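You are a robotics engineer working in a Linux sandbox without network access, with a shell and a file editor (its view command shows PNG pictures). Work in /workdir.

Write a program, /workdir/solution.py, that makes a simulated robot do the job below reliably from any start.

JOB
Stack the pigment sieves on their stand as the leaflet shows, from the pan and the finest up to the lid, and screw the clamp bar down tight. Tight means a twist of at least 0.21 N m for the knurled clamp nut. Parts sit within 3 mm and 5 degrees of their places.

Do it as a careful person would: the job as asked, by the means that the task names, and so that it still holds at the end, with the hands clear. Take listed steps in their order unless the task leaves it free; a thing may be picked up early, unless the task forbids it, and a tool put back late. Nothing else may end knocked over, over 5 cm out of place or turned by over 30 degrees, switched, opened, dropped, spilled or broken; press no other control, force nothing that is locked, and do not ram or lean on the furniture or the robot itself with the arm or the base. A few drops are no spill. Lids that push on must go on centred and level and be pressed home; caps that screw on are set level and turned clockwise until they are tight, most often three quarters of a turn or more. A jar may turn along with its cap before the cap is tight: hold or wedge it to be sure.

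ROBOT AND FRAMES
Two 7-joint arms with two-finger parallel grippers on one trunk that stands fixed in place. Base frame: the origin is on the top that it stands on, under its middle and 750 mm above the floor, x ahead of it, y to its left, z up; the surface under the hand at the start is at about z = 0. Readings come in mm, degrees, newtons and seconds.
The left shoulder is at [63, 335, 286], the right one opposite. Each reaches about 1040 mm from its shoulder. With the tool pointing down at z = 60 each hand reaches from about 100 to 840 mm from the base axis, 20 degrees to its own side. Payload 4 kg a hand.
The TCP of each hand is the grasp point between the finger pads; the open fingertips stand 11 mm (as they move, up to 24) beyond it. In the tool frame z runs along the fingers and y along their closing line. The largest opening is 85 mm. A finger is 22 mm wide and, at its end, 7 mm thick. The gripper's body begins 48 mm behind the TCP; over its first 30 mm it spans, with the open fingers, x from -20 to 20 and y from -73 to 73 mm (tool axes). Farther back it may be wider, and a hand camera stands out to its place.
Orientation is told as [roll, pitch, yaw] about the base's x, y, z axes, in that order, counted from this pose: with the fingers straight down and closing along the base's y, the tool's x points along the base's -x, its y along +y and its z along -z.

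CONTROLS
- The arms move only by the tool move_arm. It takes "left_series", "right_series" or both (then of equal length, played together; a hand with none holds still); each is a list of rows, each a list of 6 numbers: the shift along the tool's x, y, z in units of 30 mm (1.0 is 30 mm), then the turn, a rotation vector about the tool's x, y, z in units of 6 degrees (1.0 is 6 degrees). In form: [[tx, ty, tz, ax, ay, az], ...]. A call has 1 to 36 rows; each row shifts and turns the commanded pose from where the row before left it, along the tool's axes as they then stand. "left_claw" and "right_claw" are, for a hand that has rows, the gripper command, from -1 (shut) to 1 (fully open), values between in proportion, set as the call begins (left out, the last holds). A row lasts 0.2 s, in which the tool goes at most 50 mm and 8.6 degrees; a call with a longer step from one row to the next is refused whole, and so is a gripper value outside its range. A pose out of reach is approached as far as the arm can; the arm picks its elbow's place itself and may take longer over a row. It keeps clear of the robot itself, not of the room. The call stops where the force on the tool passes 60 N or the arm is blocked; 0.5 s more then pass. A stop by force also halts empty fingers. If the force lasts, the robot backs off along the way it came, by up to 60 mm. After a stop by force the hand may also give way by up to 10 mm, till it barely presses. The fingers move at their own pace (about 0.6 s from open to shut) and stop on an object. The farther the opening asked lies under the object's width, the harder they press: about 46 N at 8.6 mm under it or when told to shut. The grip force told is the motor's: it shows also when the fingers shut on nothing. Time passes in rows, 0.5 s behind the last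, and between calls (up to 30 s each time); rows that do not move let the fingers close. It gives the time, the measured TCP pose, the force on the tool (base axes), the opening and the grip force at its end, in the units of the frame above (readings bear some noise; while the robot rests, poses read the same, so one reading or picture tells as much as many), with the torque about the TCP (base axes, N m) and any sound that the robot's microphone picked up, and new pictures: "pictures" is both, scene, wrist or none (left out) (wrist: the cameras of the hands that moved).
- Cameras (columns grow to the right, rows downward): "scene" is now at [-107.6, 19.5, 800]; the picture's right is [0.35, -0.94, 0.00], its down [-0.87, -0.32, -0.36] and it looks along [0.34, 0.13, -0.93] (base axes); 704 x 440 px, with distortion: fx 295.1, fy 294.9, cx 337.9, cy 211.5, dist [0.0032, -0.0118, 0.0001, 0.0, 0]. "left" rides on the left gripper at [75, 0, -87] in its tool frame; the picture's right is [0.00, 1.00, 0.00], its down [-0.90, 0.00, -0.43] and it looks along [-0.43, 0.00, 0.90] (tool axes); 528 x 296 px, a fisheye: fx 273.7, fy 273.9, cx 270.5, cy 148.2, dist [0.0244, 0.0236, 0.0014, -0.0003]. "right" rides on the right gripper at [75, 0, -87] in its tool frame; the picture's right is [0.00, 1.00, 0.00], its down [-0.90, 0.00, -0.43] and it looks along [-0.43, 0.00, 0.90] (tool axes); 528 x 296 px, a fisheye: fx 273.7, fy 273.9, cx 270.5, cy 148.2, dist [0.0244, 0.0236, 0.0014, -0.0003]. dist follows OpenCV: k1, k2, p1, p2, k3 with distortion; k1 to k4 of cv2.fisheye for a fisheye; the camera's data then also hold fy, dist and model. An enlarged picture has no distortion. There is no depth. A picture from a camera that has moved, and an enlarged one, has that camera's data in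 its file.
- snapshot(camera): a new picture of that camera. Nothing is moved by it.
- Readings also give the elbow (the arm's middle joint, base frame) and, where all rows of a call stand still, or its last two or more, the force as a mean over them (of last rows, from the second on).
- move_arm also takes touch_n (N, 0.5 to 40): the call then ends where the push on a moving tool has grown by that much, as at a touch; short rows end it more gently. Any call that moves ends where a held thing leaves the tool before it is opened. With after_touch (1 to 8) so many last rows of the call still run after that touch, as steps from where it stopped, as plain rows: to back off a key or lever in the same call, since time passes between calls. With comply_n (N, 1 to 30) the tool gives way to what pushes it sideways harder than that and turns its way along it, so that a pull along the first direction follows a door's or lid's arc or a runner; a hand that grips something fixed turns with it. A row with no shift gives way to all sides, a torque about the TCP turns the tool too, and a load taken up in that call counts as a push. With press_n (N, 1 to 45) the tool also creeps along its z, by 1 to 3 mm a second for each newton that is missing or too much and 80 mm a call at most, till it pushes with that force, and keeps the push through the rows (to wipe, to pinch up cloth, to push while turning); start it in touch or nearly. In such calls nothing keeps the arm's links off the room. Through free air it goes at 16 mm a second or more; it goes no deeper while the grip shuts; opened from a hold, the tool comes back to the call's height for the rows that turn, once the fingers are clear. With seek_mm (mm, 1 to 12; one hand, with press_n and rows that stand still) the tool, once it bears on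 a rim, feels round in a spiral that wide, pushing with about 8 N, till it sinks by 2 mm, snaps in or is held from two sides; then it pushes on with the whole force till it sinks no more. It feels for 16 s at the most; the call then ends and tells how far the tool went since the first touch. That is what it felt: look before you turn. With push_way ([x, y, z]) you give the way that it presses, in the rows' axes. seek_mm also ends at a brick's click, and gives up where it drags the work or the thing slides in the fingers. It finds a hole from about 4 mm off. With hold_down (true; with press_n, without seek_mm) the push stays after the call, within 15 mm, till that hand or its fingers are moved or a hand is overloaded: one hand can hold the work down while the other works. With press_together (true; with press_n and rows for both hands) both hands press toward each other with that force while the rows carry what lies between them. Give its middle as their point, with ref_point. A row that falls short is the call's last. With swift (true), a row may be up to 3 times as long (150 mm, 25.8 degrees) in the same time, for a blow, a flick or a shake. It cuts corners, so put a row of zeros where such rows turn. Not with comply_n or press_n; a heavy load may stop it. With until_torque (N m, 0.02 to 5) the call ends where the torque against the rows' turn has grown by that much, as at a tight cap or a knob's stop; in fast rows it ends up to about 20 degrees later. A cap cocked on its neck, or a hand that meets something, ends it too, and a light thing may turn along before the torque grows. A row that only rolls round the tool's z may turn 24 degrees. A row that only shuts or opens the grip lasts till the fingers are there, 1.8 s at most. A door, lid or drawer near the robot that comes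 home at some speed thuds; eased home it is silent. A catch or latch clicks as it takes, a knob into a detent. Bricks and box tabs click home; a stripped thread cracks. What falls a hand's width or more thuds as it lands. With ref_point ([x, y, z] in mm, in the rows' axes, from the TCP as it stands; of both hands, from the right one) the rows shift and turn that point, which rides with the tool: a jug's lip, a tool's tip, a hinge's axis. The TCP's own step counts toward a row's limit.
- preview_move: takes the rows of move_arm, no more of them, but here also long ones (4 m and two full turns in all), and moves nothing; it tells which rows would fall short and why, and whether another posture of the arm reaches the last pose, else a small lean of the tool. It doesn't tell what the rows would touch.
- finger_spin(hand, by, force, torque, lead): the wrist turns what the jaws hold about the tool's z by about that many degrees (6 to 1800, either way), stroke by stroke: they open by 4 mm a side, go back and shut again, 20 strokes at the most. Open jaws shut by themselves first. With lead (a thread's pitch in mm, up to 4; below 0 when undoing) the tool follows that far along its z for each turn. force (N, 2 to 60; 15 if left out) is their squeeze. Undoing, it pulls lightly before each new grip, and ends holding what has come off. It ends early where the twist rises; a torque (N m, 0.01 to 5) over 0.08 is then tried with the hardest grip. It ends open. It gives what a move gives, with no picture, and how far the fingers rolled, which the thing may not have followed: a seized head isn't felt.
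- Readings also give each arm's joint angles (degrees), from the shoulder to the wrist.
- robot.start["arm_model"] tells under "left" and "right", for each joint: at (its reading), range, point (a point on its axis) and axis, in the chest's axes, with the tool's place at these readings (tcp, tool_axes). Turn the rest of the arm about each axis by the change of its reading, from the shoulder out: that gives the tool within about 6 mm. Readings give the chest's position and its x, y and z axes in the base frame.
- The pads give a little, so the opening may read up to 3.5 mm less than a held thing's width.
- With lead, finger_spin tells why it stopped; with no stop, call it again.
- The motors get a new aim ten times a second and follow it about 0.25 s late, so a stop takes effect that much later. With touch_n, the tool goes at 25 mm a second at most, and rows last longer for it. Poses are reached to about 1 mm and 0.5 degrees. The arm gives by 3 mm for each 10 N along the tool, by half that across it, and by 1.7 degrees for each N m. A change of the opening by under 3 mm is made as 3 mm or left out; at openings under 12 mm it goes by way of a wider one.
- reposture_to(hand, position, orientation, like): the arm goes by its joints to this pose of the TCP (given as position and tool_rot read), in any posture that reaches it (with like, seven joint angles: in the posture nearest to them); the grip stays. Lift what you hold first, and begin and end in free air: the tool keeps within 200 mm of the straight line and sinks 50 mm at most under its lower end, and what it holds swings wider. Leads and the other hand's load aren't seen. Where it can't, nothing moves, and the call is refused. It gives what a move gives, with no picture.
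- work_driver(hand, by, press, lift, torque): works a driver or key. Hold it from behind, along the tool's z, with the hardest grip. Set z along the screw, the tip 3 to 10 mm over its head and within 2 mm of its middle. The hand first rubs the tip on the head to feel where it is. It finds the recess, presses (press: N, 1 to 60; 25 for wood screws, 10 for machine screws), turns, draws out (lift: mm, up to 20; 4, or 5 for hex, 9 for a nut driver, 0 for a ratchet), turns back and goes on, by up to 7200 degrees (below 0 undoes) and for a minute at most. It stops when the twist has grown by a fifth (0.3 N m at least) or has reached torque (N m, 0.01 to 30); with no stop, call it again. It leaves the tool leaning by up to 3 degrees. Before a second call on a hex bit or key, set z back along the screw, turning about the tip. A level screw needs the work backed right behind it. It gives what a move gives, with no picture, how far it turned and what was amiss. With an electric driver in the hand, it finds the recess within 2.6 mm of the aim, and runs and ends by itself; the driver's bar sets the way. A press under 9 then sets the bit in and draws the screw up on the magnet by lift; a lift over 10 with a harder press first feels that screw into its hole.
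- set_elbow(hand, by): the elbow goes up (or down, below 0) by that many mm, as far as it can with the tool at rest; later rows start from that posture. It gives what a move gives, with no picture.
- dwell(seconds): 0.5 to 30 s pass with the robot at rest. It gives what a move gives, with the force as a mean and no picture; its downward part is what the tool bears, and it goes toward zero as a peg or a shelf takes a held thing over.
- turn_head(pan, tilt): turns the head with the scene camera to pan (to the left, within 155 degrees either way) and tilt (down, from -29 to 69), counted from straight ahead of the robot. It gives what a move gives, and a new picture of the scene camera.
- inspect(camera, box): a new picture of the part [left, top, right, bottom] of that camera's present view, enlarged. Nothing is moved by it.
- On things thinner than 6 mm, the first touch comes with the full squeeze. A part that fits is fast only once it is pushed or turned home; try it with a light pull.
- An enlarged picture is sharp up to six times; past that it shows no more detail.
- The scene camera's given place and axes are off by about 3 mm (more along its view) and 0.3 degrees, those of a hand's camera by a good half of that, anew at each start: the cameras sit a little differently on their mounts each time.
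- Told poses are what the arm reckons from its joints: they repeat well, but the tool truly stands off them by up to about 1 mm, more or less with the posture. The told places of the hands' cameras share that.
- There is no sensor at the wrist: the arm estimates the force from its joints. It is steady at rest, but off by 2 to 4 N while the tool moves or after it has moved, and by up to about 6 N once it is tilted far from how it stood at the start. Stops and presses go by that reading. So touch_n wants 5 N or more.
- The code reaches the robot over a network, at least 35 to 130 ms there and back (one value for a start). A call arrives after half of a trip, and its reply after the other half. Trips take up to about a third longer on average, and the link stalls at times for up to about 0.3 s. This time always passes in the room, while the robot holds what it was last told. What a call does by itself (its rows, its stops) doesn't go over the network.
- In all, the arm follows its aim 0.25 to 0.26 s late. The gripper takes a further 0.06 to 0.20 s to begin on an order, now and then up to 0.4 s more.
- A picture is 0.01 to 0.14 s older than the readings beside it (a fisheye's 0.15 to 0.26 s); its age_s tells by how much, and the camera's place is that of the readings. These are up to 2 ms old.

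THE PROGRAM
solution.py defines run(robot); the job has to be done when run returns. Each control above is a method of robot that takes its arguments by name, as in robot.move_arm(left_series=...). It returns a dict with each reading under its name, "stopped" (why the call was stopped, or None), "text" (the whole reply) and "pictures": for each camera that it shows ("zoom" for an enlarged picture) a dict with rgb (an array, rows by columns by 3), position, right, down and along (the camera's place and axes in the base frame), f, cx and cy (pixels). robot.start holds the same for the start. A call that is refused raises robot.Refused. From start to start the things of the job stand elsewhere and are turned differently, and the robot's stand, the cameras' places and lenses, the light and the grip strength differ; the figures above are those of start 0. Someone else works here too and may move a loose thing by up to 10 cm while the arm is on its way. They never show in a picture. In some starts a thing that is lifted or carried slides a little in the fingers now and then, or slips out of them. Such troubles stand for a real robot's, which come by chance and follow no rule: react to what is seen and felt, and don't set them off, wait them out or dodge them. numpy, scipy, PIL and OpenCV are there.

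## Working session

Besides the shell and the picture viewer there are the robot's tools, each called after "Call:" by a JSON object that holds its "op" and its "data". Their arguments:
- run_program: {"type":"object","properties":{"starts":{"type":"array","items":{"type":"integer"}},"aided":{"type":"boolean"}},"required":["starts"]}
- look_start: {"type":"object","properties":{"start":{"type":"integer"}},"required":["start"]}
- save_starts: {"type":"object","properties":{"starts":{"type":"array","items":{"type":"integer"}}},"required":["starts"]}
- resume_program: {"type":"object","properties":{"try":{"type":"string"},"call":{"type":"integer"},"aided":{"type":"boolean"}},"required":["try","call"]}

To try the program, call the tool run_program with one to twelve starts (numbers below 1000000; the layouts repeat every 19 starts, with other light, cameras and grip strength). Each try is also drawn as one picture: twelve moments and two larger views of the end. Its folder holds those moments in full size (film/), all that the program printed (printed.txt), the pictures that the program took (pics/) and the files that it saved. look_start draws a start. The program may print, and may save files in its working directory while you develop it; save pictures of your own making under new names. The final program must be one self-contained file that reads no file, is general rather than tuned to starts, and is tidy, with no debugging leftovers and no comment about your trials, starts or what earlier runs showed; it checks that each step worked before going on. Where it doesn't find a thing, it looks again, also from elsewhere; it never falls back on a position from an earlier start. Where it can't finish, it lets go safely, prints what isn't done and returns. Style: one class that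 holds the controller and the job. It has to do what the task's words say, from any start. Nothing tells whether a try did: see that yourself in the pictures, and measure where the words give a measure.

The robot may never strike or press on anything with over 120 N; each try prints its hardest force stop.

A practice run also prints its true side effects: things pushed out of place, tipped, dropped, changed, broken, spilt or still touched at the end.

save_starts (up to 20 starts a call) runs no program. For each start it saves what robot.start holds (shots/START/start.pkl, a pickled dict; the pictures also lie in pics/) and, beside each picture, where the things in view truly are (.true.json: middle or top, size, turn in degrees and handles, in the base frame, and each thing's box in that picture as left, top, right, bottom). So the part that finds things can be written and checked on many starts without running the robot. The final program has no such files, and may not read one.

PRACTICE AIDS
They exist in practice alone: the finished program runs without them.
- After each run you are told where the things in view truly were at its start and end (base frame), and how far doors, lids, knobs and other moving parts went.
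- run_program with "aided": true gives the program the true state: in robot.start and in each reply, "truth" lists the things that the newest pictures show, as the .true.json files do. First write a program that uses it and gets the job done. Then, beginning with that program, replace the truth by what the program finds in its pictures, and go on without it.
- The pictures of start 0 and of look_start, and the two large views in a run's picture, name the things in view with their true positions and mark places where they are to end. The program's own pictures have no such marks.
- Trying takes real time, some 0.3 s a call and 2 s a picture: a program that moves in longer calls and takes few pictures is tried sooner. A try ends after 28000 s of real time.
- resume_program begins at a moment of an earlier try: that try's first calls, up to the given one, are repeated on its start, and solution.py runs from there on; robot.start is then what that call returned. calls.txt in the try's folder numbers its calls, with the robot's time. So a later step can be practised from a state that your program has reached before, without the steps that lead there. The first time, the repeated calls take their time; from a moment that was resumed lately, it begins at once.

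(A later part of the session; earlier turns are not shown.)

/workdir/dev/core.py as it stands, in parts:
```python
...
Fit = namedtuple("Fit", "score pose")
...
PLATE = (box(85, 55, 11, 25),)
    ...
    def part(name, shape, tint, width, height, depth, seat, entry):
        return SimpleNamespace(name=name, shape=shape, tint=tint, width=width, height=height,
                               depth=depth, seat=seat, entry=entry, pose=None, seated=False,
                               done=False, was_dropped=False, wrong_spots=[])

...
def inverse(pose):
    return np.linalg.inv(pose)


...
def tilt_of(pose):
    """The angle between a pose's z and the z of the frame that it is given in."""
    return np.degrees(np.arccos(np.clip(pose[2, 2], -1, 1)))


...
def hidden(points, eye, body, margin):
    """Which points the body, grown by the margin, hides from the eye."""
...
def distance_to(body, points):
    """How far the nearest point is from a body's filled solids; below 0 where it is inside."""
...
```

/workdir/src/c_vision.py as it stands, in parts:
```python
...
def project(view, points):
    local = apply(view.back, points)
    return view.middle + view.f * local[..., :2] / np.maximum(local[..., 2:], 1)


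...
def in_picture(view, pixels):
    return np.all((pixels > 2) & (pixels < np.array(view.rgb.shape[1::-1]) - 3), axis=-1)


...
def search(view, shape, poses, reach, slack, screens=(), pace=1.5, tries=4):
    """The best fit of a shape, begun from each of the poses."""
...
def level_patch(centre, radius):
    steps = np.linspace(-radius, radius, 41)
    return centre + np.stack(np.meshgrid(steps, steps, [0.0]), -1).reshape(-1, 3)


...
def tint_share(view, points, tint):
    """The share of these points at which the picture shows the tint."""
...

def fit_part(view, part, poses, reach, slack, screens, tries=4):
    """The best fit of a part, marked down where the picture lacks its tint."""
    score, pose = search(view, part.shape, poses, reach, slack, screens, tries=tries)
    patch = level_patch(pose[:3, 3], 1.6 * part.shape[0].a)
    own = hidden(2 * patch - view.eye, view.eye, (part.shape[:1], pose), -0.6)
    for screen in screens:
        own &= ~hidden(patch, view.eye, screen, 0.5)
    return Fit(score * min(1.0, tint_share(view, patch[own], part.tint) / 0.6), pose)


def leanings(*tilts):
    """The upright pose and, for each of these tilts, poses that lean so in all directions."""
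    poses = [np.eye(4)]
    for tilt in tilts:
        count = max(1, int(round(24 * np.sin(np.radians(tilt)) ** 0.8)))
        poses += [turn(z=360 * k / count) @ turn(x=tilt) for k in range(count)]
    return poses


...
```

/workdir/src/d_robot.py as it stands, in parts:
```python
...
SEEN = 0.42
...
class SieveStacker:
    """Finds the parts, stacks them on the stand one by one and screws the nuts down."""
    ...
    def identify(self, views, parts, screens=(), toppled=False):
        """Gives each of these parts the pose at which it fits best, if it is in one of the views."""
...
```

```bash
cd /workdir && sed -n 1,330p src/d_robot.py
```

```text
# ------------------------------------------------------------------------- controller and job

SIDES = {"left": 1, "right": -1}
HOVER = 100.0
LIFT = 60.0
SEEN = 0.42
FLAT_SLACK = (20, 20, 0.5, 0.1, 0.1, 10)
LOOSE_SLACK = (8, 8, 4, 8, 8, 8)
STAND_SLACK = (2, 2, 1, 0.15, 0.15, 0.3)


class SieveStacker:
    """Finds the parts, stacks them on the stand one by one and screws the nuts down."""

    def __init__(self, robot):
        self.robot = robot
        self.state = robot.start
        self.parts = make_parts()
        self.stand = self.board = self.leaflet = None
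        self.hand = None
        self.load = None
        self.parked = set()
        self.refused = []
        chest = np.array(robot.start["chest position"])
        self.shoulders = {hand: chest + (61, 335 * side, 0) for hand, side in SIDES.items()}
        self.cameras = {name: SimpleNamespace(lens=picture, correction=np.eye(4), grey=None)
                        for name, picture in robot.start["pictures"].items()}
        self.mounts = {hand: inverse(self.tool(hand)) @ camera_pose(self.cameras[hand].lens)
                       for hand in SIDES}

    # ---- readings and plain moves

    def tool(self, hand=None):
        hand = hand or self.hand
        pose = shift(*self.state[f"{hand}_position"])
        angles = self.state[f"{hand}_tool_rot"]
        pose[:3, :3] = Rotation.from_euler("xyz", angles, degrees=True).as_matrix()
        return pose @ DOWN

    def gap(self):
        return self.state[f"{self.hand}_finger_gap"]

    def send(self, rows, gap=None, **options):
        """Plays rows on the working hand and tells whether they ran to their end."""
        if gap is not None:
            options[f"{self.hand}_claw"] = float(gap / 42.5 - 1)
        for first in range(0, len(rows), 36):
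            options[f"{self.hand}_series"] = rows[first:first + 36]
            self.state = self.robot.move_arm(**options)
            if self.state["stopped"]:
                return False
        return True

    def grip(self, gap):
        self.send([[0.0] * 6], gap)

    def move(self, goal, stride=40.0, gap=None):
        """Goes straight to the goal, comes to rest and tells whether it arrived."""
        rows = rows_through(way(self.shoulders[self.hand], self.tool(), goal, stride))
        ran = self.send(rows + [[0.0] * 6], gap)
        return ran and np.linalg.norm((self.tool() - goal)[:3, 3]) < 6

    def feel(self, goal, force=8.0):
        """Creeps toward the goal till it touches something."""
        self.send(rows_through(way(self.shoulders[self.hand], self.tool(), goal, 2.0)), touch_n=force)

    def look(self, camera, points):
        """An enlarged view that takes in these points as far as the camera sees them."""
        data = self.cameras[camera]
        lens = data.lens
        pose = self.tool(camera) @ self.mounts[camera] if camera in SIDES else camera_pose(lens)
        local = apply(inverse(pose), points)
        aside = np.linalg.norm(local[:, :2], axis=1, keepdims=True) + 1e-9
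        angle = np.minimum(np.arctan2(aside, local[:, 2:]), 1.4)
        radius = angle if lens.get("model") == "fisheye" else np.tan(angle)
        pixels = (lens["cx"], lens["cy"]) + lens["f"] * radius * local[:, :2] / aside
        size = np.array(np.shape(lens["rgb"])[1::-1])
        low = np.clip(pixels.min(0), 0, size - 40)
        high = np.clip(pixels.max(0), low + 40, size)
        reply = self.robot.inspect(camera=camera, box=[int(edge) for edge in (*low, *high)])
        return make_view(reply["pictures"]["zoom"], data.correction, data.grey)

    def look_at(self, part, poses, margin):
        """The working hand's view of a part in these poses, with a margin round it."""
        corners = np.vstack([apply(pose, creases(part.shape, 6.0)[:, :3]) for pose in poses])
        spread = margin * np.vstack([np.eye(3), -np.eye(3)])
        return self.look(self.hand, (corners[:, None] + spread).reshape(-1, 3))

    # ---- the scene as it is known

    def column(self):
        return stacked(part for part in self.parts if part.seated), self.stand

    def fixtures(self):
        return [self.column(), (PLATE, self.stand), (LEAFLET, self.leaflet)]

    def loose_bodies(self, but=None):
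        return [(part.shape, part.pose) for part in self.parts
                if part.pose is not None and not part.seated and part is not but]

    def obstacles(self, but=None):
        return self.fixtures() + [(BOARD, self.board), (TABLE, np.eye(4))] + self.loose_bodies(but)

    def fingers(self):
        return finger_shape(self.gap()), self.tool()

    # ---- planning and travel

    def ranked(self, options, gap, retreats, obstacles, room=14.0):
        """The best of these (cost, hand, tool pose) that are in reach and free along the retreats."""
        points = skin(finger_shape(gap) + WRIST_SHAPE)
        rated = []
        for cost, hand, pose in sorted(options, key=lambda option: option[0]):
            if len(rated) >= 4 and cost > sorted(entry[0] for entry in rated)[3]:
                break
            poses = retreats(pose)
            shoulder = self.shoulders[hand]
            if (abs(twist_of(shoulder, pose)) > 140 or not all(in_reach(shoulder, p) for p in poses)
                    or any(hand == by and np.allclose(pose, other, atol=0.05, rtol=0.03)
                           for by, other in self.refused)):
                continue
            free = clearances(points, poses, obstacles)
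            if free.min() > 1.0:
                rated.append((cost + 0.3 * np.square(np.maximum(room - free, 0)).sum(), hand, pose))
        return [(hand, pose) for _, hand, pose in sorted(rated, key=lambda entry: entry[0])]

    def strain(self, hand, pose):
        """What speaks against a tool pose for this arm."""
        shoulder = self.shoulders[hand]
        return (12 * (twist_of(shoulder, pose) / 90) ** 2 + 6 * (tilt_of(pose @ DOWN) / 30) ** 2
                + 0.15 * max(0.0, -SIDES[hand] * pose[1, 3]) + 10 * (not in_reach(shoulder, pose, 25)))

    def route(self, goal, gap):
        """Waypoints to the goal on the lowest way that keeps the hand and its load clear."""
        start, shoulder = self.tool(), self.shoulders[self.hand]
        points = skin(finger_shape(max(gap, self.gap())) + WRIST_SHAPE)
        if self.load:
            points = np.vstack([points, apply(self.load.held, skin(self.load.part.shape))])
        obstacles = [(STAND, self.stand), (LEAFLET, self.leaflet), (CLUTTER, np.eye(4)), self.column()]

        def free(here, there):
            poses = way(shoulder, here, there, 20.0, 10.0)
            if not all(in_reach(shoulder, pose, -3) for pose in poses[1:]):
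                return False
            if np.allclose(here[:2], there[:2], atol=1e-6):
                return there[2, 3] > here[2, 3] or clearances(points, poses, obstacles[:2]).min() > 1
            return clearances(points, poses, obstacles).min() > 16

        for height in (0, 130, 170, 210, 250, 280, 310, 350, 400):
            for shares in ((0, 1), (0.35, 1), (0, 0.65), (0.35, 0.65)):
                over = [shift(z=max(0, height - pose[2, 3])) @ pose
                        for pose in between(shoulder, start, goal, shares)]
                legs = [(here, there) for here, there in zip([start] + over, over + [goal])
                        if not np.allclose(here, there, atol=1e-3)]
                if all(free(*leg) for leg in legs):
                    return [there for _, there in legs]
        return None

    def travel(self, goal, gap=None, onward=()):
        """Takes the working hand to the goal, provided that it can go on from there as given."""
        stops = self.route(goal, gap or 0)
        if stops is None:
            return False
        poses = [self.tool()]
        for stop in (*stops, *onward):
            poses += way(self.shoulders[self.hand], poses[-1], stop, 90.0, 25.0)[1:]
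        preview = self.robot.preview_move(**{f"{self.hand}_series": rows_through(poses)[:36]})
        if "fall short" in preview["text"]:
            return False
        self.parked.discard(self.hand)
        return all(self.move(stop, 28.0 if stop is goal else 42.0, gap) for stop in stops)

    def park(self, hand):
        """Takes an empty hand up and aside, out of the other's way and the head's view."""
        self.hand = hand
        if hand in self.parked:
            return
        goal = shift(380, 420 * SIDES[hand], 390) @ turn(z=180) @ DOWN
        if self.stand is None or not self.travel(goal):
            self.move(shift(z=max(0, 340 - self.tool()[2, 3])) @ self.tool())
            twist = -SIDES[hand] * self.state[f"{hand}_joint angles"][6]
            self.send([[0, 0, 0, 0, 0, twist / 144]] * 18)
            self.move(goal)
        self.parked.add(hand)

    def use(self, hand):
        self.park("left" if hand == "right" else "right")
        self.hand = hand

    def go_to_best(self, choices, approach, gap=None):
        """Travels to the approach pose of the first choice that works, and gives that choice."""
        for hand, pose in choices[:8]:
            self.use(hand)
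            if self.travel(approach(pose), gap, [pose]):
                return pose
            if self.load and not self.gripping(self.load.part):
                return None
            self.refused.append((hand, pose))
        return None

    # ---- finding things

    def head_view(self, pan=0, tilt=60):
        self.park("right")
        self.park("left")
        self.state = self.robot.turn_head(pan=pan, tilt=tilt)
        self.cameras["scene"].lens = self.state["pictures"]["scene"]

    def find_fixtures(self):
        """Finds the stand, the board under it and the leaflet in the head's view."""
        spots = [shift(x, y) for x in range(240, 730, 120) for y in range(-360, 361, 120)]
        for pan, tilt in ((0, 60), (25, 55), (-25, 55)):
            self.head_view(pan, tilt)
            view = self.look("scene", [(x, y, z) for x in (60, 800) for y in (-600, 600) for z in (0, 280)])
            stand = search(view, STAND + PLATE, [spot @ turn(z=angle) for spot in spots
                                                 for angle in range(0, 180, 6)], 62, FLAT_SLACK, pace=3.5)
            board = search(view, BOARD, [stand.pose], 45, FLAT_SLACK, pace=3.5)
            leaflet = search(view, LEAFLET, [stand.pose @ turn(z=side) @ shift(y=320) @ turn(z=angle)
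                                             @ LEAFLET_LEAN for side in range(0, 360, 15)
                                             for angle in range(-30, 31, 2)], 66, FLAT_SLACK, pace=5, tries=8)
            if min(stand.score, board.score, leaflet.score) > 0.4:
                self.stand, self.board, self.leaflet = stand.pose, board.pose, leaflet.pose
                self.cameras["scene"].grey = board_grey(view, self.board)
                return
        raise RuntimeError("the stand, its board and the leaflet were not found")

    def calibrate_hand(self, hand):
        """Looks at the stand with the hand turned three ways, to learn how its camera truly sits."""
        self.use(hand)
        shoulder, camera = self.shoulders[hand], self.cameras[hand]
        toward = (shoulder - self.stand[:3, 3]) * (1, 1, 0)
        spot = self.stand[:3, 3] + (0, 0, 270) + toward * max(0.0, 1 - 620 / np.linalg.norm(toward))
        sightings = []
        for twist in (-80, 80, 0):
            if not self.travel(shift(*spot) @ turn(z=heading(toward) + twist) @ DOWN, 85):
                continue
            view = self.look(hand, apply(self.stand, creases(STAND + PLATE, 6.0)[:, :3] * (1.3, 1.3, 1.05)))
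            screens = [self.fingers()]
            rough = search(view, STAND + PLATE, [self.stand], 20, (8, 8, 5, 0.3, 0.3, 2), screens, 3.0)
            fit = refine(view, (STAND, rough.pose), (3, 3, 3, 0.3, 0.3, 0.5), screens)
            if fit.score > SEEN:
                sightings.append((view.pose, fit.pose))
                camera.grey = board_grey(view, self.board)
        if len(sightings) < 2:
            raise RuntimeError(f"the {hand} hand's camera did not find the stand")
        camera.correction, stand = calibrate(sightings)
        mend = stand @ inverse(self.stand)
        self.stand, self.board, self.leaflet = stand, mend @ self.board, mend @ self.leaflet
        for part in self.parts:
            part.pose = None if part.pose is None else mend @ part.pose

    def identify(self, views, parts, screens=(), toppled=False):
        """Gives each of these parts the pose at which it fits best, if it is in one of the views."""
        screens = [*self.fixtures(), *screens]
        found = []
        for view in views:
            for spot in self.likely_spots(view, screens):
                fits = {}
                for part in parts:
                    if (tint_share(view, level_patch(spot, 30), part.tint) < 0.05 or any(
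                            np.linalg.norm(spot[:2] - wrong) < 25 for wrong in part.wrong_spots)):
                        continue
                    kind = part.shape, part.tint
                    if kind not in fits:
                        ground = 25 if distance_to((PLATE, self.stand), spot) < 0 else 7
                        poses = resting_poses(part.shape, (*spot[:2], ground), toppled)
                        fits[kind] = fit_part(view, part, poses, 24, LOOSE_SLACK, screens, 3)
                    score, pose = fits[kind]
                    if score > SEEN:
                        doubt = 0.15 * (part.shape is NUT) + 0.12 * (tilt_of(pose) > 60)
                        found.append((score - doubt, part, pose))
        for part in parts:
            part.pose = None
        for _, part, pose in sorted(found, key=lambda entry: -entry[0]):
            if part.pose is None and not any(overlap((part.shape, pose), body)
                                             for body in self.loose_bodies()):
                part.pose = pose

    def likely_spots(self, view, screens):
        """The busy spots of a view that lie on or near the board and in the open."""
        middle = lift(view, np.array([view.rgb.shape[1::-1]]) / 2, 20.0)[0]
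        spots = busy_spots(view, middle)
        near = np.all(np.abs(apply(inverse(self.board), spots)[:, :2]) < (520, 300), axis=1)
        spots = spots[near & ~hidden(spots, view.eye, (LEAFLET, self.leaflet), 8.0)]
        return [spot for spot in spots if np.linalg.norm((spot - self.stand[:3, 3])[:2]) > 40]

    def survey(self, toppled=False):
        """Looks for all the loose parts with the head's camera."""
        self.head_view()
        views = [self.look("scene", apply(self.board, [(x * end, y, 20) for x in (-50, 470)
                                                       for y in (-230, 230)])) for end in (-1, 1)]
        self.identify(views, [part for part in self.parts if not part.seated], toppled=toppled)

    def look_around(self, part, centre, toppled):
        """Looks for a part all round a place, with the working hand's camera."""
        view = self.look(self.hand, level_patch(centre, 150))
        self.identify([view], [part], [self.fingers()], toppled)
        return part.pose is not None

    def hunt(self, part):
        """Looks for a lost part: with the head, then with the hands from above, place by place."""
        for toppled in (False, True):
            if part.was_dropped and not toppled:
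                continue
            self.survey(toppled)
            if part.pose is not None:
                return
            places = apply(self.board, [(x, y, 20) for x in (-380, -130, 130, 380) for y in (-120, 120)])
            for place in sorted(places, key=lambda place: min(
                    np.linalg.norm(place - shoulder) for shoulder in self.shoulders.values())):
                options = [turn(z=yaw) @ turn(y=lean) for yaw in range(0, 360, 30) for lean in (-25, 0, 25)]
                options = [(hand, shift(*place) @ option @ DOWN @ shift(z=-230))
                           for option in options for hand in SIDES]
                choices = self.ranked([(self.strain(*option), *option) for option in options], 85,
                                      lambda pose: [pose], self.obstacles(), 30)
                if (self.go_to_best(choices, lambda pose: pose, 85) is not None
                        and self.look_around(part, place, toppled)):
                    return
        raise RuntimeError(f"the {part.name} was not found")

    def sight(self, part, reach):
        """Takes a close look at a loose part near where it is thought to be."""
        view = self.look_at(part, [part.pose], reach + 6)
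        if part.shape is BAR:
            poses = [part.pose @ turn(y=pitch, z=yaw) for pitch in (-8, 0, 8) for yaw in (-5, 0, 5)]
        else:
            poses = [part.pose @ pose for pose in leanings(10)]
            if reach > 10:
```

```bash
cd /workdir && sed -n 330,800p src/d_robot.py; cat dev/trace.py dev/mk.sh dev/build.py
```

```text
            if reach > 10:
                poses += resting_poses(part.shape, (*part.pose[:2, 3], max(
                    3, part.pose[2, 3] - part.height / 2 - 4)), part.was_dropped)
        fit = fit_part(view, part, poses, reach, LOOSE_SLACK, [*self.fixtures(), self.fingers()], 6)
        if fit.score > SEEN:
            part.pose = fit.pose
        return fit.score > SEEN

    # ---- picking up and setting down

    def grasps(self, part, hands):
        """The ways to grip a part, the best first; straight along its axis wherever that works."""
        overturned = tilt_of(part.pose) > 125 and part.shape is not BAR
        end = part.pose @ DOWN if tilt_of(part.pose) > 125 else part.pose
        if part.shape is BAR:
            yaws = (0, 180)
        else:
            level = heading(end[2, :2])
            yaws = np.arange(level, level + 360, 15)
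        options = []
        for pitch in (0, -12, 12, -20, 20, -28, 28, -36, 36, -45, 45, -55, 55):
            awkward = 2 * abs(abs(pitch) - 45) if overturned else 40 * (pitch != 0) + 0.6 * abs(pitch)
            for yaw in yaws:
                pose = grasp_pose(part, end, yaw, pitch)
                if tilt_of(pose @ DOWN) < 52:
                    swing = np.linalg.norm(rotation_vector(inverse(self.tool()) @ pose))
                    options += [(awkward + self.strain(hand, pose) + 30 * abs(pose[2, 1])
                                 + (8 if hand != self.hand else min(8, 0.4 * swing)), hand, pose)
                                for hand in hands]

        def retreats(pose):
            return [pose @ shift(z=-back) for back in (0, 25, 60, HOVER)] + [shift(z=LIFT) @ pose]

        return self.ranked(options, part.width + 16, retreats, self.obstacles())

    def gripping(self, part):
        return part.width - 5 < self.gap() < part.width + 3

    def pick(self, part):
        """One go at picking a part up. It leaves the part in hand, or else better known, or lost."""
        opening = part.width + 16
        choices = self.grasps(part, SIDES)
        if not choices:
            raise RuntimeError(f"there is no way to grip the {part.name}")
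        if self.go_to_best(choices, lambda pose: pose @ shift(z=-HOVER), opening) is None:
            return
        expected = part.pose[:3, 3]
        if not self.sight(part, 22):
            self.grip(85)
            if not self.look_around(part, expected, part.was_dropped):
                part.wrong_spots.append(expected[:2])
            return
        for back in (part.depth + 20, 0):
            choices = self.grasps(part, [self.hand])
            error = choices and inverse(self.tool()) @ choices[0][1]
            if not choices or np.hypot(*error[:2, 3]) > 25 or np.linalg.norm(rotation_vector(error)) > 12:
                return
            grasp = choices[0][1]
            if back and not (self.move(grasp @ shift(z=-back), 28.0) and self.sight(part, 6)):
                return
        self.move(grasp @ shift(z=-part.depth - 10), 20.0)
        self.feel(grasp, 7.0)
        if (inverse(self.tool()) @ grasp)[2, 3] < part.depth / 2:
            self.grip(0)
        if not self.gripping(part):
            self.refused.append((self.hand, grasp))
            self.grip(opening)
            self.move(grasp @ shift(z=-HOVER))
            return
        self.load = SimpleNamespace(part=part, held=inverse(self.tool()) @ part.pose)
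        part.pose, part.wrong_spots, self.refused = None, [], []
        self.move(shift(z=LIFT) @ self.tool(), 20.0)
        self.check_hold()

    def check_hold(self, view=None):
        """Measures how the part lies in the fingers now, and tells whether it is still there."""
        part, tool = self.load.part, self.tool()
        if self.gripping(part):
            held = self.load.held
            pitch = pitch_in(held)
            view = view or self.look_at(part, [tool @ held], 14)
            for swings, reach in (((-6, 0, 6), 5), (range(-60, 61, 8), 14)):
                poses = [tool @ shift(held[0, 3], 0, held[2, 3]) @ turn(y=pitch + swing) @ DOWN
                         for swing in swings]
                fit = fit_part(view, part, poses, reach, (6, 2, 4, 0.7, 8, 0.7), [self.fingers()], 3)
                if fit.score > SEEN + 0.1:
                    break
            if fit.score > SEEN - 0.1:
                self.load.held = inverse(tool) @ fit.pose
            self.load.measured = fit.score > SEEN - 0.1
            return True
        self.load, part.was_dropped = None, True
        self.grip(part.width + 16)
        return False

    def held_square(self):
        """Whether the part lies straight and deep enough in the fingers to be put in its place."""
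        part, held = self.load.part, self.load.held
        depth = tip_of(part.width) - apply(held, (0, 0, part.height / 2))[2]
        return (self.load.measured and abs(pitch_in(held)) < 7 and 4 < depth < part.depth + 4
                and abs(held[0, 3]) < (20 if part.shape is BAR else 8))

    def set_down(self):
        """Sets the held part on a free spot of the board, as upright as the tool's lean allows."""
        part, held = self.load.part, self.load.held
        lean = np.clip(pitch_in(held), -48, 48)
        points = skin(part.shape)
        others = self.fixtures() + self.loose_bodies()
        spots = apply(self.board, [(x, y, 11) for x in range(-300, 301, 40) for y in range(-100, 101, 40)])
        options = []
        for yaw in range(0, 360, 20):
            turned = turn(z=yaw) @ DOWN @ turn(y=-lean)
            rest = turned @ held
            lowest = apply(rest, points)[:, 2].min()
            for spot in spots:
                pose = shift(*(spot - (*rest[:2, 3], lowest))) @ turned
                regrasp = shift(*spot) @ shift(z=60) @ DOWN
                inside = np.abs(apply(inverse(self.board) @ pose @ held, points)[:, :2]) < (345, 135)
                if in_reach(self.shoulders[self.hand], regrasp, 45) and inside.all():
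                    crowding = max(0.0, 90 - min(distance_to(body, spot + (0, 0, 20)) for body in others))
                    options.append((self.strain(self.hand, pose) + 0.02 * crowding ** 2
                                    + 0.04 * np.linalg.norm((pose - self.tool())[:2, 3]), self.hand, pose))
        options = [option for option in sorted(options, key=lambda option: option[0])[:300]
                   if clearances(points, [option[2] @ held], others).min() > 12]
        choices = self.ranked(options, part.width + 12, lambda pose: [
            pose, shift(z=LIFT) @ pose, pose @ shift(z=-50)], self.fixtures() + self.loose_bodies())
        if not choices:
            raise RuntimeError(f"there is no room to set the {part.name} down")
        pose = self.go_to_best(choices, lambda pose: shift(z=LIFT) @ pose)
        if not self.check_hold() or pose is None:
            return
        drop = apply(self.tool() @ self.load.held, points)[:, 2].min() - 11
        self.move(shift(z=10 - drop) @ self.tool(), 20.0)
        self.feel(shift(z=-16) @ self.tool(), 6.0)
        rest = self.tool() @ self.load.held
        self.release(part.width + 16, 70)
        part.pose = rest if tilt_of(rest) > 55 else aligned(part, rest, moved_to(
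            turn(z=heading(rest[:, 0])), (*rest[:2, 3], 11 + part.height / 2)))

    def release(self, opening, back):
        self.grip(opening)
        self.load = None
        self.move(self.tool() @ shift(z=-back), 20.0)

    # ---- putting parts in their places

    def measure_stand(self, view, screens):
        """The stand's pose as this view shows it, with whatever is stacked on it."""
        fit = refine(view, self.column(), STAND_SLACK, screens)
        return fit.pose if fit.score > 0.3 else self.stand

    def insert(self, part):
        """One go at putting the held part in its place."""
        seat = self.stand @ part.seat
        yaws = (0, 180) if part.shape is BAR else np.arange(0, 360, 4)
        poses = [seat @ turn(z=yaw) @ inverse(self.load.held) for yaw in yaws]
        choices = self.ranked([(self.strain(self.hand, pose), self.hand, pose) for pose in poses],
                              part.width + 10, lambda pose: [shift(z=z) @ pose for z in (0, 20, 40, 60)],
                              self.obstacles())
        if not choices:
            self.load.measured = False
            return
        above = shift(z=part.entry + 14)
        if self.go_to_best(choices, lambda pose: above @ pose) is None:
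            if self.load:
                self.check_hold()
            return
        for attempt in range(4):
            view = self.look_at(part, [self.tool() @ self.load.held, seat], 30)
            if not self.check_hold(view) or not self.held_square():
                return
            carried = self.tool() @ self.load.held
            seat = self.measure_stand(view, [self.fingers(), (part.shape, carried)]) @ part.seat
            goal = aligned(part, carried, seat) @ inverse(self.load.held)
            for _ in range(3):
                self.move(shift(z=part.entry + 4) @ goal, 10.0)
                if np.linalg.norm((self.tool() - goal)[:2, 3]) < 0.35:
                    break
            self.feel(shift(z=-5) @ goal)
            if attempt and (self.tool() - goal)[2, 3] > 2.5:
                self.send([[0.0] * 6] * 3, press_n=8, seek_mm=3)
            if (self.tool() - goal)[2, 3] < 2.5 and self.gripping(part):
                self.release(part.width + 10, part.depth + 22)
                self.check_seat(part)
                return
            self.move(above @ goal, 10.0)
        self.load.measured = False

    def check_seat(self, part):
        """Looks whether a part that was let go on the stand sits in its place."""
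        seat = self.stand @ part.seat
        view = self.look_at(part, [seat], 30)
        poses = [shift(z=z) @ seat @ lean for z in (0, 5) for lean in leanings(*[8] * (part.shape is not BAR))]
        fit = fit_part(view, part, poses, 5, (3, 3, 3, 5, 5, 2), [self.fingers(), self.column()], 5)
        if fit.score < SEEN - 0.1:
            part.was_dropped = True
            return
        stand = self.measure_stand(view, [self.fingers(), (part.shape, fit.pose)])
        error = inverse(stand @ part.seat) @ fit.pose
        part.pose = fit.pose
        part.seated = (np.hypot(*error[:2, 3]) < 2.2 and error[2, 3] < (4 if part.shape is NUT else 2.2)
                       and tilt_of(error) < (12 if part.shape is NUT else 4))

    def place(self, part):
        """Works on one part, step by step, till it is seen to sit in its place."""
        for _ in range(40):
            if self.load and self.held_square():
                self.insert(part)
            elif self.load:
                self.set_down()
            elif part.pose is None:
                self.hunt(part)
            else:
                self.pick(part)
            if part.seated:
                return
        raise RuntimeError(f"the {part.name} would not go into its place")

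    def screw_down(self, nut):
        """Runs a nut down its stud and tightens it."""
        home = shift(nut.seat[0, 3], 0, 203)
        opening = nut.width + 10
        tight = 0
        for _ in range(10):
            level = shift(z=np.clip(nut.pose[2, 3] - home[2, 3], 0, 8))
            yaw = lean_and_yaw(self.tool())[1]
            grasp = grasp_pose(nut, moved_to(np.eye(4), (level @ self.stand @ home)[:3, 3]), yaw, 0)
            self.move(shift(z=nut.depth + 6) @ grasp, 20.0, opening)
            self.move(grasp, 10.0)
            self.state = self.robot.finger_spin(hand=self.hand, by=1080, force=20, torque=0.4, lead=1.25)
            held_fast = "torque asked" in str(self.state["stopped"]) + self.state["text"]
            self.move(shift(z=nut.depth + 22) @ self.tool(), 20.0, opening)
            view = self.look_at(nut, [self.stand @ home], 30)
            poses = [shift(z=z) @ self.stand @ home for z in (0, 3, 6)]
            fit = fit_part(view, nut, poses, 3, (2, 2, 3, 1, 1, 1), [self.fingers()], 3)
            if fit.score > SEEN - 0.1:
                nut.pose = fit.pose
            tight = tight + 1 if held_fast and nut.pose[2, 3] < home[2, 3] + 1.5 else 0
            if tight == 2:
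                nut.seat = home
                return
        raise RuntimeError(f"the {nut.name} would not come tight")

    # ---- the job

    def work(self):
        self.find_fixtures()
        self.survey()
        for hand in SIDES:
            self.calibrate_hand(hand)
        for part in self.parts:
            self.place(part)
            if part.shape is NUT:
                self.screw_down(part)
            part.done = True

    def finish(self):
        """Sets down whatever is still held and takes both hands clear."""
        for _ in range(3):
            if self.load:
                self.set_down()
        for hand in sorted(SIDES, key=lambda hand: hand != self.hand):
            self.park(hand)

    def run(self):
        for step in (self.work, self.finish):
            try:
                step()
            except (RuntimeError, self.robot.Refused) as trouble:
                print(f"Stopped: {trouble}.")
        left = [part.name for part in self.parts if not part.done]
        print("Not done: " + ", ".join(left) + "." if left else "The sieves are stacked and clamped.")


def run(robot):
    SieveStacker(robot).run()
"""dev-only tracing: wraps the controller, writes trace.txt, overlays and a pickle of every view"""
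import time,pickle,os,traceback,cv2,numpy as np
np.set_printoptions(precision=1,suppress=True,linewidth=250)
def install(G):
    C=G['SieveStacker'];out=open('trace.txt','w');depth=[0];J=[None];os.makedirs('fit',exist_ok=True);n=[0];views=[]
    def log(*a): print('%6.1f'%(J[0].state['time'] if J[0] else 0),' '*depth[0],*a,file=out,flush=True)
    G['_log']=log
    def P(T): return f"{T[:3,3]} tilt {G['tilt_of'](T):.1f}"
    def TL(j):
        T=j.tool();return f"{j.hand[0]} {T[:3,3]} lean {G['tilt_of'](T@G['DOWN']):.0f} tw {G['twist_of'](j.shoulders[j.hand],T):.0f} gap {j.gap()}"
    def short(v):
        if isinstance(v,np.ndarray): return P(v) if v.shape==(4,4) else str(v) if v.size<7 else '..'
        if hasattr(v,'name'): return v.name
        return str(v)[:30] if isinstance(v,(str,int,float,bool,np.bool_,type(None))) else '..'
    def wrap(name,enter=True,post=None):
        if not hasattr(C,name): return
        f=getattr(C,name)
        def g(self,*a,**k):
            J[0]=self;t0=time.process_time()
            if enter: log('>',name,*map(short,a))
            depth[0]+=1
            try: r=f(self,*a,**k)
            finally: depth[0]-=1
            if post:
                s=post(self,r,*a)
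                if s: log(name,s,'(%.1fs)'%(time.process_time()-t0))
            return r
        setattr(C,name,g)
    def held(j): h=j.load.held;return f"held {h[:3,3]} pitch {G['pitch_in'](h):.1f} meas {getattr(j.load,'measured',None)}"
    for m in ('place','pick','insert','hunt','set_down','screw_down','finish'): wrap(m)
    wrap('find_fixtures',False,lambda j,r:f"{j.stand[:2,3]} {j.board[:2,3]} {j.leaflet[:2,3]}")
    wrap('calibrate_hand',False,lambda j,r,h:f"{h} {j.cameras[h].correction[:3,3]} {j.stand[:2,3]}")
    wrap('identify',False,lambda j,r,v,ps,*a:'; '.join(f"{p.name[:6]} {None if p.pose is None else p.pose[:3,3].round().astype(int).tolist()+[round(G['tilt_of'](p.pose))]}" for p in ps))
    wrap('travel',False,lambda j,r,g,*a:TL(j) if r else f'FAILED to {g[:3,3]} '+TL(j))
    wrap('route',False,lambda j,r,*a:None if r else 'none')
    wrap('send',False,lambda j,r,*a:None if r else f"stopped: {j.state['stopped']} F {j.state[j.hand+'_wrist_force']}")
    wrap('move',False,lambda j,r,g,*a:None if r else f'short of {g[:3,3]} '+TL(j))
    wrap('feel',False,lambda j,r,g,*a:f"left {(G['inverse'](j.tool())@g)[:3,3]} "+TL(j))
    wrap('check_hold',False,lambda j,r,*a:held(j) if r else 'DROPPED')
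    wrap('measure_stand',False,lambda j,r,*a:f"{(r-j.stand)[:3,3]}")
    wrap('check_seat',False,lambda j,r,p:f"{p.seated} "+(P(G['inverse'](j.stand@p.seat)@p.pose) if p.pose is not None else 'lost'))
    def tf(name):
        f=G[name]
        def g(view,*a,**k):
            r=f(view,*a,**k)
            import inspect as I
            caller=I.stack(0)[1].function
            if caller in ('identify','search','<genexpr>','fit_part'): return r
            shape=a[0].shape if name=='fit_part' else a[0] if name=='search' else a[0][0]
            if not hasattr(view,'im'):
                n[0]+=1;view.n=n[0];view.im=np.ascontiguousarray(view.rgb[:,:,::-1].astype(np.uint8));view.k=0
            screens=a[4] if name=='fit_part' else a[2] if name=='refine' and len(a)>2 else ()
            for u in G['image_edges'](view,(shape,r.pose),3.0,screens)[1]:
                if abs(u).max()<5000: cv2.circle(view.im,(int(u[0]*16),int(u[1]*16)),16,[(255,0,255),(255,255,0),(0,255,255)][view.k%3],-1,cv2.LINE_AA,4)
            cv2.putText(view.im,f'{caller} {r.score:.2f}',(4,40+20*view.k),0,.6,(255,255,255),2);view.k+=1
            cv2.imwrite(f'fit/{view.n:03d}.jpg',view.im)
            log(f'fit#{view.n} {caller} {r.score:.2f} {P(r.pose)}');return r
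        G[name]=g
    for m in ('fit_part','search','refine'): tf(m)
    look=C.look
    def look2(self,cam,pts):
        v=look(self,cam,pts)
        views.append(dict(t=self.state['time'],cam=cam,rgb=cv2.imencode('.png',v.rgb.astype(np.uint8))[1],pose=v.pose,f=v.f,middle=v.middle,grey=v.grey,n=n[0]+1,tool=self.tool(cam) if cam!='scene' else None,gap=self.gap(),
             stand=self.stand,board=self.board,leaflet=self.leaflet,held=None if not self.load else self.load.held,seated=[p.name for p in self.parts if p.seated]));return v
    C.look=look2
    class Spy:
        def __init__(s,r): s.r=r
        def __getattr__(s,k):
            f=getattr(s.r,k)
            if k not in('finger_spin','preview_move','move_arm'): return f
            def g(**kw):
                r=f(**kw)
                ex=[l for l in r['text'].split('\n') if not l.startswith(('left_','right_','chest','head','time'))]
                if k=='finger_spin' or (k=='preview_move' and 'every row is in reach' not in r['text']) or (k=='move_arm' and ex and not r['stopped']): log(k,r.get('stopped'),ex)
                return r
            return g
    def run(robot,go=None):
        t0=time.time();j=C(Spy(robot));J[0]=j
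        try: go(j) if go else j.run()
        except Exception: log(traceback.format_exc());raise
        finally:
            log('real %.0f s cpu %.0f s'%(time.time()-t0,time.process_time()));pickle.dump(views,open('views.pkl','wb'))
    return run
#!/bin/sh
cd /workdir && python3 dev/build.py && cp dev/core.py solution.py && cat >> solution.py <<'X'
import sys;sys.path.insert(0,'/workdir/dev')
import importlib.util as _u;_s=_u.spec_from_file_location('devtrace','/workdir/dev/trace.py');_m=_u.module_from_spec(_s);_s.loader.exec_module(_m)
run=_m.install(globals())
X
import glob
def text(): return ''.join(open(f).read() for f in sorted(glob.glob('/workdir/src/*.py')))
if __name__=='__main__':
    open('/workdir/dev/core.py','w').write(text())
```

```bash
cd /workdir && head -30 runs/013_start31/trace.txt | grep -v "joints allow"; grep -n identify runs/013_start31/trace.txt; ls runs/013_start31 runs/013_start31/fit | head -70; cat shots/12/pics/*scene*.true.json | head -c 3500
```

```text
  17.2   fit#1 find_fixtures 0.69 [524.7 -46.8  -0.1] tilt 0.1
  17.2   fit#1 find_fixtures 0.77 [510.3 -48.2  -1.7] tilt 0.2
  17.2   fit#1 find_fixtures 0.70 [227.9  41.9   0.8] tilt 1.4
  17.2  find_fixtures [524.7 -46.8] [510.3 -48.2] [227.9  41.9] (4.4s)
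  22.8  identify pan [408, 44, 22, 1]; blue 4 [625, -304, 19, 1]; green  [658, 273, 18, 1]; yellow [491, -197, 21, 0]; orange [561, 172, 21, 0]; red 18 [552, -384, 20, 1]; lid [400, -295, 19, 2]; clamp  [481, -55, 13, 14]; first  [456, 323, 12, 2]; second [555, 319, 15, 22] (16.5s)
  43.7   travel l [524.3 -46.8 267.9] lean 0 tw -80 gap 85.1 (0.0s)
  43.7   fit#2 calibrate_hand 0.72 [520.5 -48.9  -4.1] tilt 0.1
  43.7   fit#2 calibrate_hand 0.68 [520.4 -49.3  -2.6] tilt 0.1
  49.3   travel l [524.7 -46.6 270.6] lean 0 tw 79 gap 85.1 (0.0s)
  49.3   fit#3 calibrate_hand 0.75 [518.1 -51.5  -4.9] tilt 0.1
  49.3   fit#3 calibrate_hand 0.67 [518.3 -51.5  -2.4] tilt 0.1
  52.7   travel l [524.6 -46.7 269.4] lean 0 tw 0 gap 85.1 (0.0s)
  52.7   fit#4 calibrate_hand 0.73 [518.2 -49.4  -4.4] tilt 0.1
  52.7   fit#4 calibrate_hand 0.67 [518.2 -49.7  -2.7] tilt 0.1
  52.7  calibrate_hand left [-0.  -0.  -2.9] [519.6 -50.4] (0.6s)
  56.4   travel l [378.7 419.8 390.1] lean 0 tw -15 gap 85.1 (0.0s)
  59.5   travel r [519.5 -49.9 271. ] lean 0 tw -80 gap 85.1 (0.0s)
  59.5   fit#5 calibrate_hand 0.72 [520.3 -49.9  -2.5] tilt 0.3
  59.5   fit#5 calibrate_hand 0.69 [520.3 -50.3  -1.1] tilt 0.2
11:  22.8  identify pan [408, 44, 22, 1]; blue 4 [625, -304, 19, 1]; green  [658, 273, 18, 1]; yellow [491, -197, 21, 0]; orange [561, 172, 21, 0]; red 18 [552, -384, 20, 1]; lid [400, -295, 19, 2]; clamp  [481, -55, 13, 14]; first  [456, 323, 12, 2]; second [555, 319, 15, 22] (16.5s)
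runs/013_start31:
calls.txt
film
film.png
fit
pics
printed.txt
solution.py
trace.txt
views.pkl

runs/013_start31/fit:
001.jpg
002.jpg
003.jpg
004.jpg
005.jpg
006.jpg
007.jpg
008.jpg
009.jpg
010.jpg
011.jpg
012.jpg
013.jpg
014.jpg
015.jpg
016.jpg
017.jpg
018.jpg
019.jpg
020.jpg
021.jpg
022.jpg
023.jpg
024.jpg
025.jpg
026.jpg
027.jpg
028.jpg
029.jpg
030.jpg
031.jpg
032.jpg
033.jpg
034.jpg
035.jpg
036.jpg
037.jpg
038.jpg
039.jpg
040.jpg
041.jpg
042.jpg
{"time_s": 0.0, "things": [{"name": "steel pan", "centre": [402.0, 43.0, 27.0], "size": [54.0, 54.0, 32.0], "yaw": 67.0, "tilt": 0, "foot_top_z": [11.0, 43.0], "box": [307, 233, 326, 255]}, {"name": "blue test sieve", "centre": [618.0, -305.0, 25.0], "size": [54.0, 54.0, 28.0], "yaw": 165.0, "tilt": 0, "foot_top_z": [11.0, 39.0], "box": [415, 175, 433, 192]}, {"name": "green test sieve", "centre": [650.0, 271.0, 25.0], "size": [54.0, 54.0, 28.0], "yaw": 110.0, "tilt": 0, "foot_top_z": [11.0, 39.0], "box": [237, 173, 256, 191]}, {"name": "yellow test sieve", "centre": [485.0, -198.0, 25.0], "size": [54.0, 54.0, 28.0], "yaw": -119.0, "tilt": 0, "foot_top_z": [11.0, 39.0], "box": [387, 208, 406, 227]}, {"name": "orange test sieve", "centre": [555.0, 171.0, 25.0], "size": [54.0, 54.0, 28.0], "yaw": -106.0, "tilt": 0, "foot_top_z": [11.0, 39.0], "box": [266, 194, 284, 212]}, {"name": "red test sieve", "centre": [545.0, -385.0, 25.0], "size": [54.0, 54.0, 28.0], "yaw": -92.0, "tilt": 0, "foot_top_z": [11.0, 39.0], "box": [445, 192, 464, 210]}, {"name": "sieve lid", "centre": [394.0, -297.0, 22.0], "size": [54.0, 54.0, 22.0], "yaw": 87.0, "tilt": 0, "foot_top_z": [11.0, 33.0], "box": [426, 236, 446, 253]}, {"name": "clamp bar", "centre": [631.0, -151.0, 17.0], "size": [152.0, 24.0, 12.0], "yaw": 90.0, "tilt": 0, "foot_top_z": [11.0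, 23.0], "box": [353, 179, 400, 189]}, {"name": "knurled clamp nut", "centre": [557.0, 321.0, 9.0], "size": [28.0, 28.0, 14.0], "yaw": 153.0, "tilt": 21, "foot_top_z": [-4.0, 23.0], "box": [223, 203, 233, 212]}, {"name": "knurled clamp nut", "centre": [457.0, 325.0, 7.0], "size": [28.0, 28.0, 14.0], "yaw": -85.0, "tilt": 0, "foot_top_z": [0.0, 14.0], "box": [216, 230, 227, 240]}, {"name": "pigment sieves leaflet", "centre": [220.0, 39.0, 133.0], "size": [420.0, 193.0, 265.0], "yaw": 93.0, "tilt": 0, "foot_top_z": [0.0, 265.0], "box": [194, 270, 426, 358]}, {"name": "sieve stand", "centre": [520.0, -50.0, 110.0], "size": [170.0, 110.0, 199.0], "yaw": 90.0, "tilt": 0, "foot_top_z": [11.0, 210.0], "box": [319, 167, 377, 228]}, {"name": "pigment sieves work board", "centre": [505.0, -50.0, 5.0], "size": [720.0, 300.0, 10.0], "yaw": 90.0, "tilt": 0, "foot_top_z": [0.0, 11.0], "box": [221, 178, 478, 267]}]}
```

```bash
cd /workdir && cat dev/vis.py dev/sheet.py && python3 - <<'E'
import pickle,cv2,numpy as np
V=pickle.load(open('runs/013_start31/views.pkl','rb'))
ims=[cv2.imdecode(v['rgb'],1)[:,:,::-1] for v in V[:3]]
print([i.shape for i in ims])
h=max(i.shape[0] for i in ims[1:])
cv2.imwrite('v/a.png',np.hstack([np.pad(i,((0,h-i.shape[0]),(0,0),(0,0))) for i in ims[1:]]))
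E
```

```text
import sys,pickle,time;sys.path.insert(0,'/workdir/dev')
import build;open('/workdir/dev/core.py','w').write(build.text())
import core
from core import *
from sheet import sheet
np.set_printoptions(precision=2,suppress=True,linewidth=200)
def draw(view,bodies,screens=(),im=None,col=(255,0,255),up=1,step=2.0):
    if im is None:
        im=np.ascontiguousarray(view.rgb[:,:,::-1].astype(np.uint8))
        if up!=1: im=cv2.resize(im,None,fx=up,fy=up,interpolation=cv2.INTER_CUBIC)
    for b in bodies:
        _,px,_=image_edges(view,b,step,screens)
        for u in (px+.5)*up-.5:
            if abs(u).max()<5000: cv2.circle(im,(int(u[0]*16),int(u[1]*16)),16,col,-1,cv2.LINE_AA,4)
    return im
def label(im,s,y=22): cv2.putText(im,s,(5,y),0,.7,(0,0,0),4);cv2.putText(im,s,(5,y),0,.7,(255,255,255),1);return im
def shape_of(n): return core.PAN if 'pan' in n else core.LID if 'lid' in n else core.BAR if 'bar' in n else core.NUT if 'nut' in n else core.STAND if 'stand' in n else core.SIEVE
def tilts(*ts):
    return [np.eye(4)]+[turn(t*np.cos(a),t*np.sin(a)) for t in ts for a in np.linspace(0,2*np.pi,12,False)]
import cv2,glob,sys,numpy as np,os
def sheet(fs,out,cols=3,w=528):
    ims=[]
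    for f in fs:
        im=cv2.imread(f) if isinstance(f,str) else f
        im=cv2.resize(im,(w,int(im.shape[0]*w/im.shape[1])),interpolation=cv2.INTER_AREA)
        if isinstance(f,str): cv2.putText(im,os.path.basename(f)[:-4],(4,16),0,.55,(255,0,255),2)
        ims.append(im)
    rows=[]
    for k in range(0,len(ims),cols):
        g=ims[k:k+cols];h=max(i.shape[0] for i in g)
        g=[np.pad(i,((0,h-i.shape[0]),(0,0),(0,0))) for i in g]+[np.zeros((h,w,3),np.uint8)]*(cols-len(g))
        rows.append(np.hstack(g))
    cv2.imwrite(out,np.vstack(rows))
if __name__=='__main__':
    cols=int(sys.argv[1]);w=int(sys.argv[2]);sheet(sys.argv[3:],'/workdir/v/a.png',cols,w)
[(442, 704, 3), (442, 704, 3), (442, 704, 3)]
```

View /workdir/v/a.png

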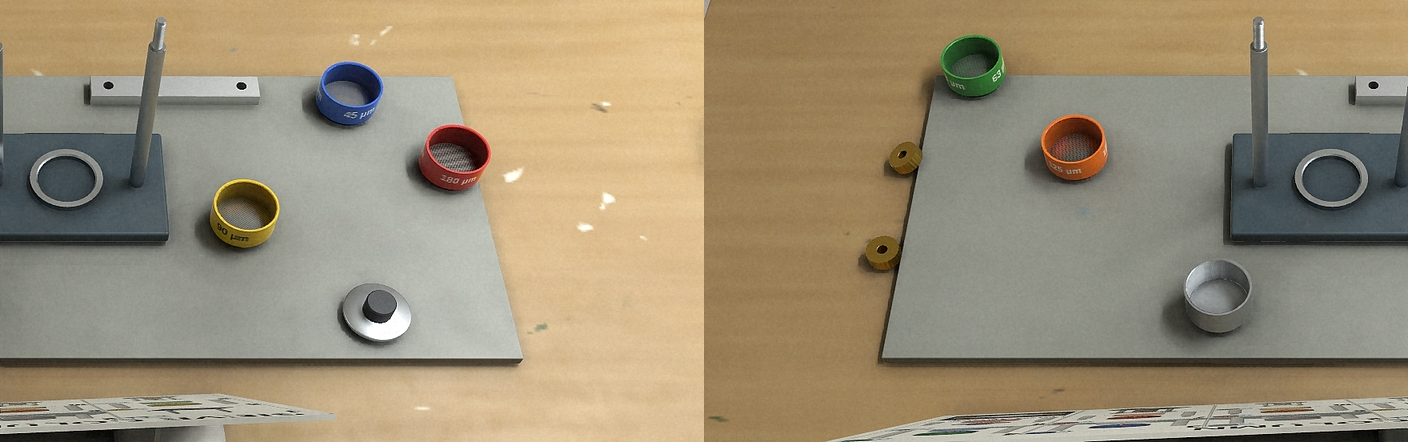

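```bash
cd /workdir && python3 - <<'E'
import re
p='src/c_vision.py';s=open(p).read()
old=s[s.index('def fit_part'):s.index('def leanings')]
new='''def fit_part(view, part, poses, reach, slack, screens, tries=4):
    """The best fit of a part, marked down where it is mostly hidden or the picture lacks its tint."""
    score, pose = search(view, part.shape, poses, reach, slack, screens, tries=tries)
    patch = level_patch(pose[:3, 3], 1.6 * part.shape[0].a)
    patch = patch[hidden(2 * patch - view.eye, view.eye, (part.shape[:1], pose), -0.6)]
    shown = in_picture(view, project(view, patch))
    for screen in screens:
        shown &= ~hidden(patch, view.eye, screen, 0.5)
    return Fit(score * min(1.0, shown.sum() / max(0.4 * len(patch), 1))
               * min(1.0, tint_share(view, patch[shown], part.tint) / 0.6), pose)


'''
open(p,'w').write(s.replace(old,new))
p='src/d_robot.py';s=open(p).read()
s=s.replace("                    if score > SEEN:\n                        doubt","                    if score > SEEN and distance_to((PLATE, self.stand), pose[:3, 3]) > 2:\n                        doubt")
open(p,'w').write(s)
p='dev/trace.py';s=open(p).read()
s=s.replace("('left_','right_','chest','head','time')","('left_','right_','chest','head','time','left joints allow','right joints allow')")
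open(p,'w').write(s)
E
cat > dev/replay.py <<'E'
"""offline helpers: rebuild views from a run's views.pkl"""
from vis import *
import json,glob
def load_views(run):
    out=[]
    for v in pickle.load(open(run+'/views.pkl','rb')):
        w=SimpleNamespace(**v);w.rgb=cv2.imdecode(v['rgb'],1).astype(np.float32);w.eye=w.pose[:3,3];w.back=inverse(w.pose);w.fields={};out.append(w)
    return out
def fake(layout):
    r=SimpleNamespace(start=pickle.load(open(f'/workdir/shots/{layout}/start.pkl','rb')),Refused=ValueError)
    return core.SieveStacker(r)
def truth(layout):
    d={}
    for f in glob.glob(f'/workdir/shots/{layout}/pics/*.true.json'):
        for t in json.load(open(f))['things']: d[(t['name'],tuple(t['centre']))]=t
    return list(d.values())
E
export OMP_NUM_THREADS=1 OPENBLAS_NUM_THREADS=1; cd dev && python3 - <<'E'
from replay import *
V=load_views('/workdir/runs/013_start31');j=fake(12)
v=V[1];j.stand,j.board,j.leaflet=v.stand,v.board,v.leaflet
t=time.time();j.identify(V[1:3],j.parts);print(time.time()-t)
for p in j.parts: print(p.name,p.pose[:3,3],tilt_of(p.pose))
E
cd .. && sh dev/mk.sh
```

```text
16.383861541748047
pan [408.46  44.35  22.18] 1.1041207586797883
blue 45 um sieve [ 625.25 -304.09   19.24] 0.5109537752244407
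green 63 um sieve [657.87 273.31  18.47] 0.6488867446856764
yellow 90 um sieve [ 490.79 -196.56   20.97] 0.4477434871241383
orange 125 um sieve [560.51 172.33  21.29] 0.22688131209916076
red 180 um sieve [ 551.54 -383.83   20.16] 0.8207085268865231
lid [ 399.58 -295.35   19.3 ] 1.654954258368122
clamp bar [ 638.96 -149.98   10.29] 2.0785736745190486
first clamp nut [456.46 323.07  12.21] 1.9176186802554869
second clamp nut [554.53 318.87  15.37] 22.495052384136525
```

Call:
{"op": "run_program", "data": {"starts": [31]}}

```text
start 31: the program ran to its end; ended at 314 s after 217 calls; force stops 0; side effects: none; picture: runs/014_start31/film.png
truly, at the start (base frame, mm): steel pan middle [402.0, 43.0, 27.0], turned 67.0 degrees; blue test sieve middle [618.0, -305.0, 25.0], turned 165.0 degrees; green test sieve middle [650.0, 271.0, 25.0], turned 110.0 degrees; yellow test sieve middle [485.0, -198.0, 25.0], turned -119.0 degrees; orange test sieve middle [555.0, 171.0, 25.0], turned -106.0 degrees; red test sieve middle [545.0, -385.0, 25.0], turned -92.0 degrees; sieve lid middle [394.0, -297.0, 22.0], turned 87.0 degrees; clamp bar middle [631.0, -151.0, 17.0], turned 90.0 degrees; knurled clamp nut middle [557.0, 321.0, 9.0], turned 153.0 degrees; knurled clamp nut middle [457.0, 325.0, 7.0], turned -85.0 degrees; sieve stand middle [520.0, -50.0, 110.0], turned 90.0 degrees; pigment sieves work board middle [505.0, -50.0, 5.0], turned 90.0 degrees; pigment sieves leaflet middle [220.0, 39.0, 133.0], turned 93.0 degrees
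truly, at the end (base frame, mm): steel pan middle [520.0, -50.0, 41.0], turned 70.0 degrees; blue test sieve middle [520.0, -50.0, 65.0], turned -142.0 degrees; green test sieve middle [520.0, -50.0, 86.0], turned 66.0 degrees; yellow test sieve middle [520.0, -50.0, 108.0], turned -149.0 degrees; orange test sieve middle [520.0, -50.0, 130.0], turned -131.0 degrees; red test sieve middle [520.0, -49.0, 152.0], turned -60.0 degrees; sieve lid middle [520.0, -49.0, 171.0], turned 95.0 degrees; clamp bar middle [631.0, -151.0, 17.0], turned 90.0 degrees; knurled clamp nut middle [557.0, 321.0, 9.0], turned 153.0 degrees; knurled clamp nut middle [457.0, 325.0, 7.0], turned -85.0 degrees; wet room sliding door middle [290.0, 773.0, 311.0], slid to 1060.0 (shut 0.0, open 1060.0)
truly, parts that move: wet room sliding door slides from 0 (shut) to 1060 (open) mm: 1060 at the start, 1060 to 1060 on the way, 1060 at the end
Stopped: there is no way to grip the clamp bar.
Not done: clamp bar, first clamp nut, second clamp nut.
```

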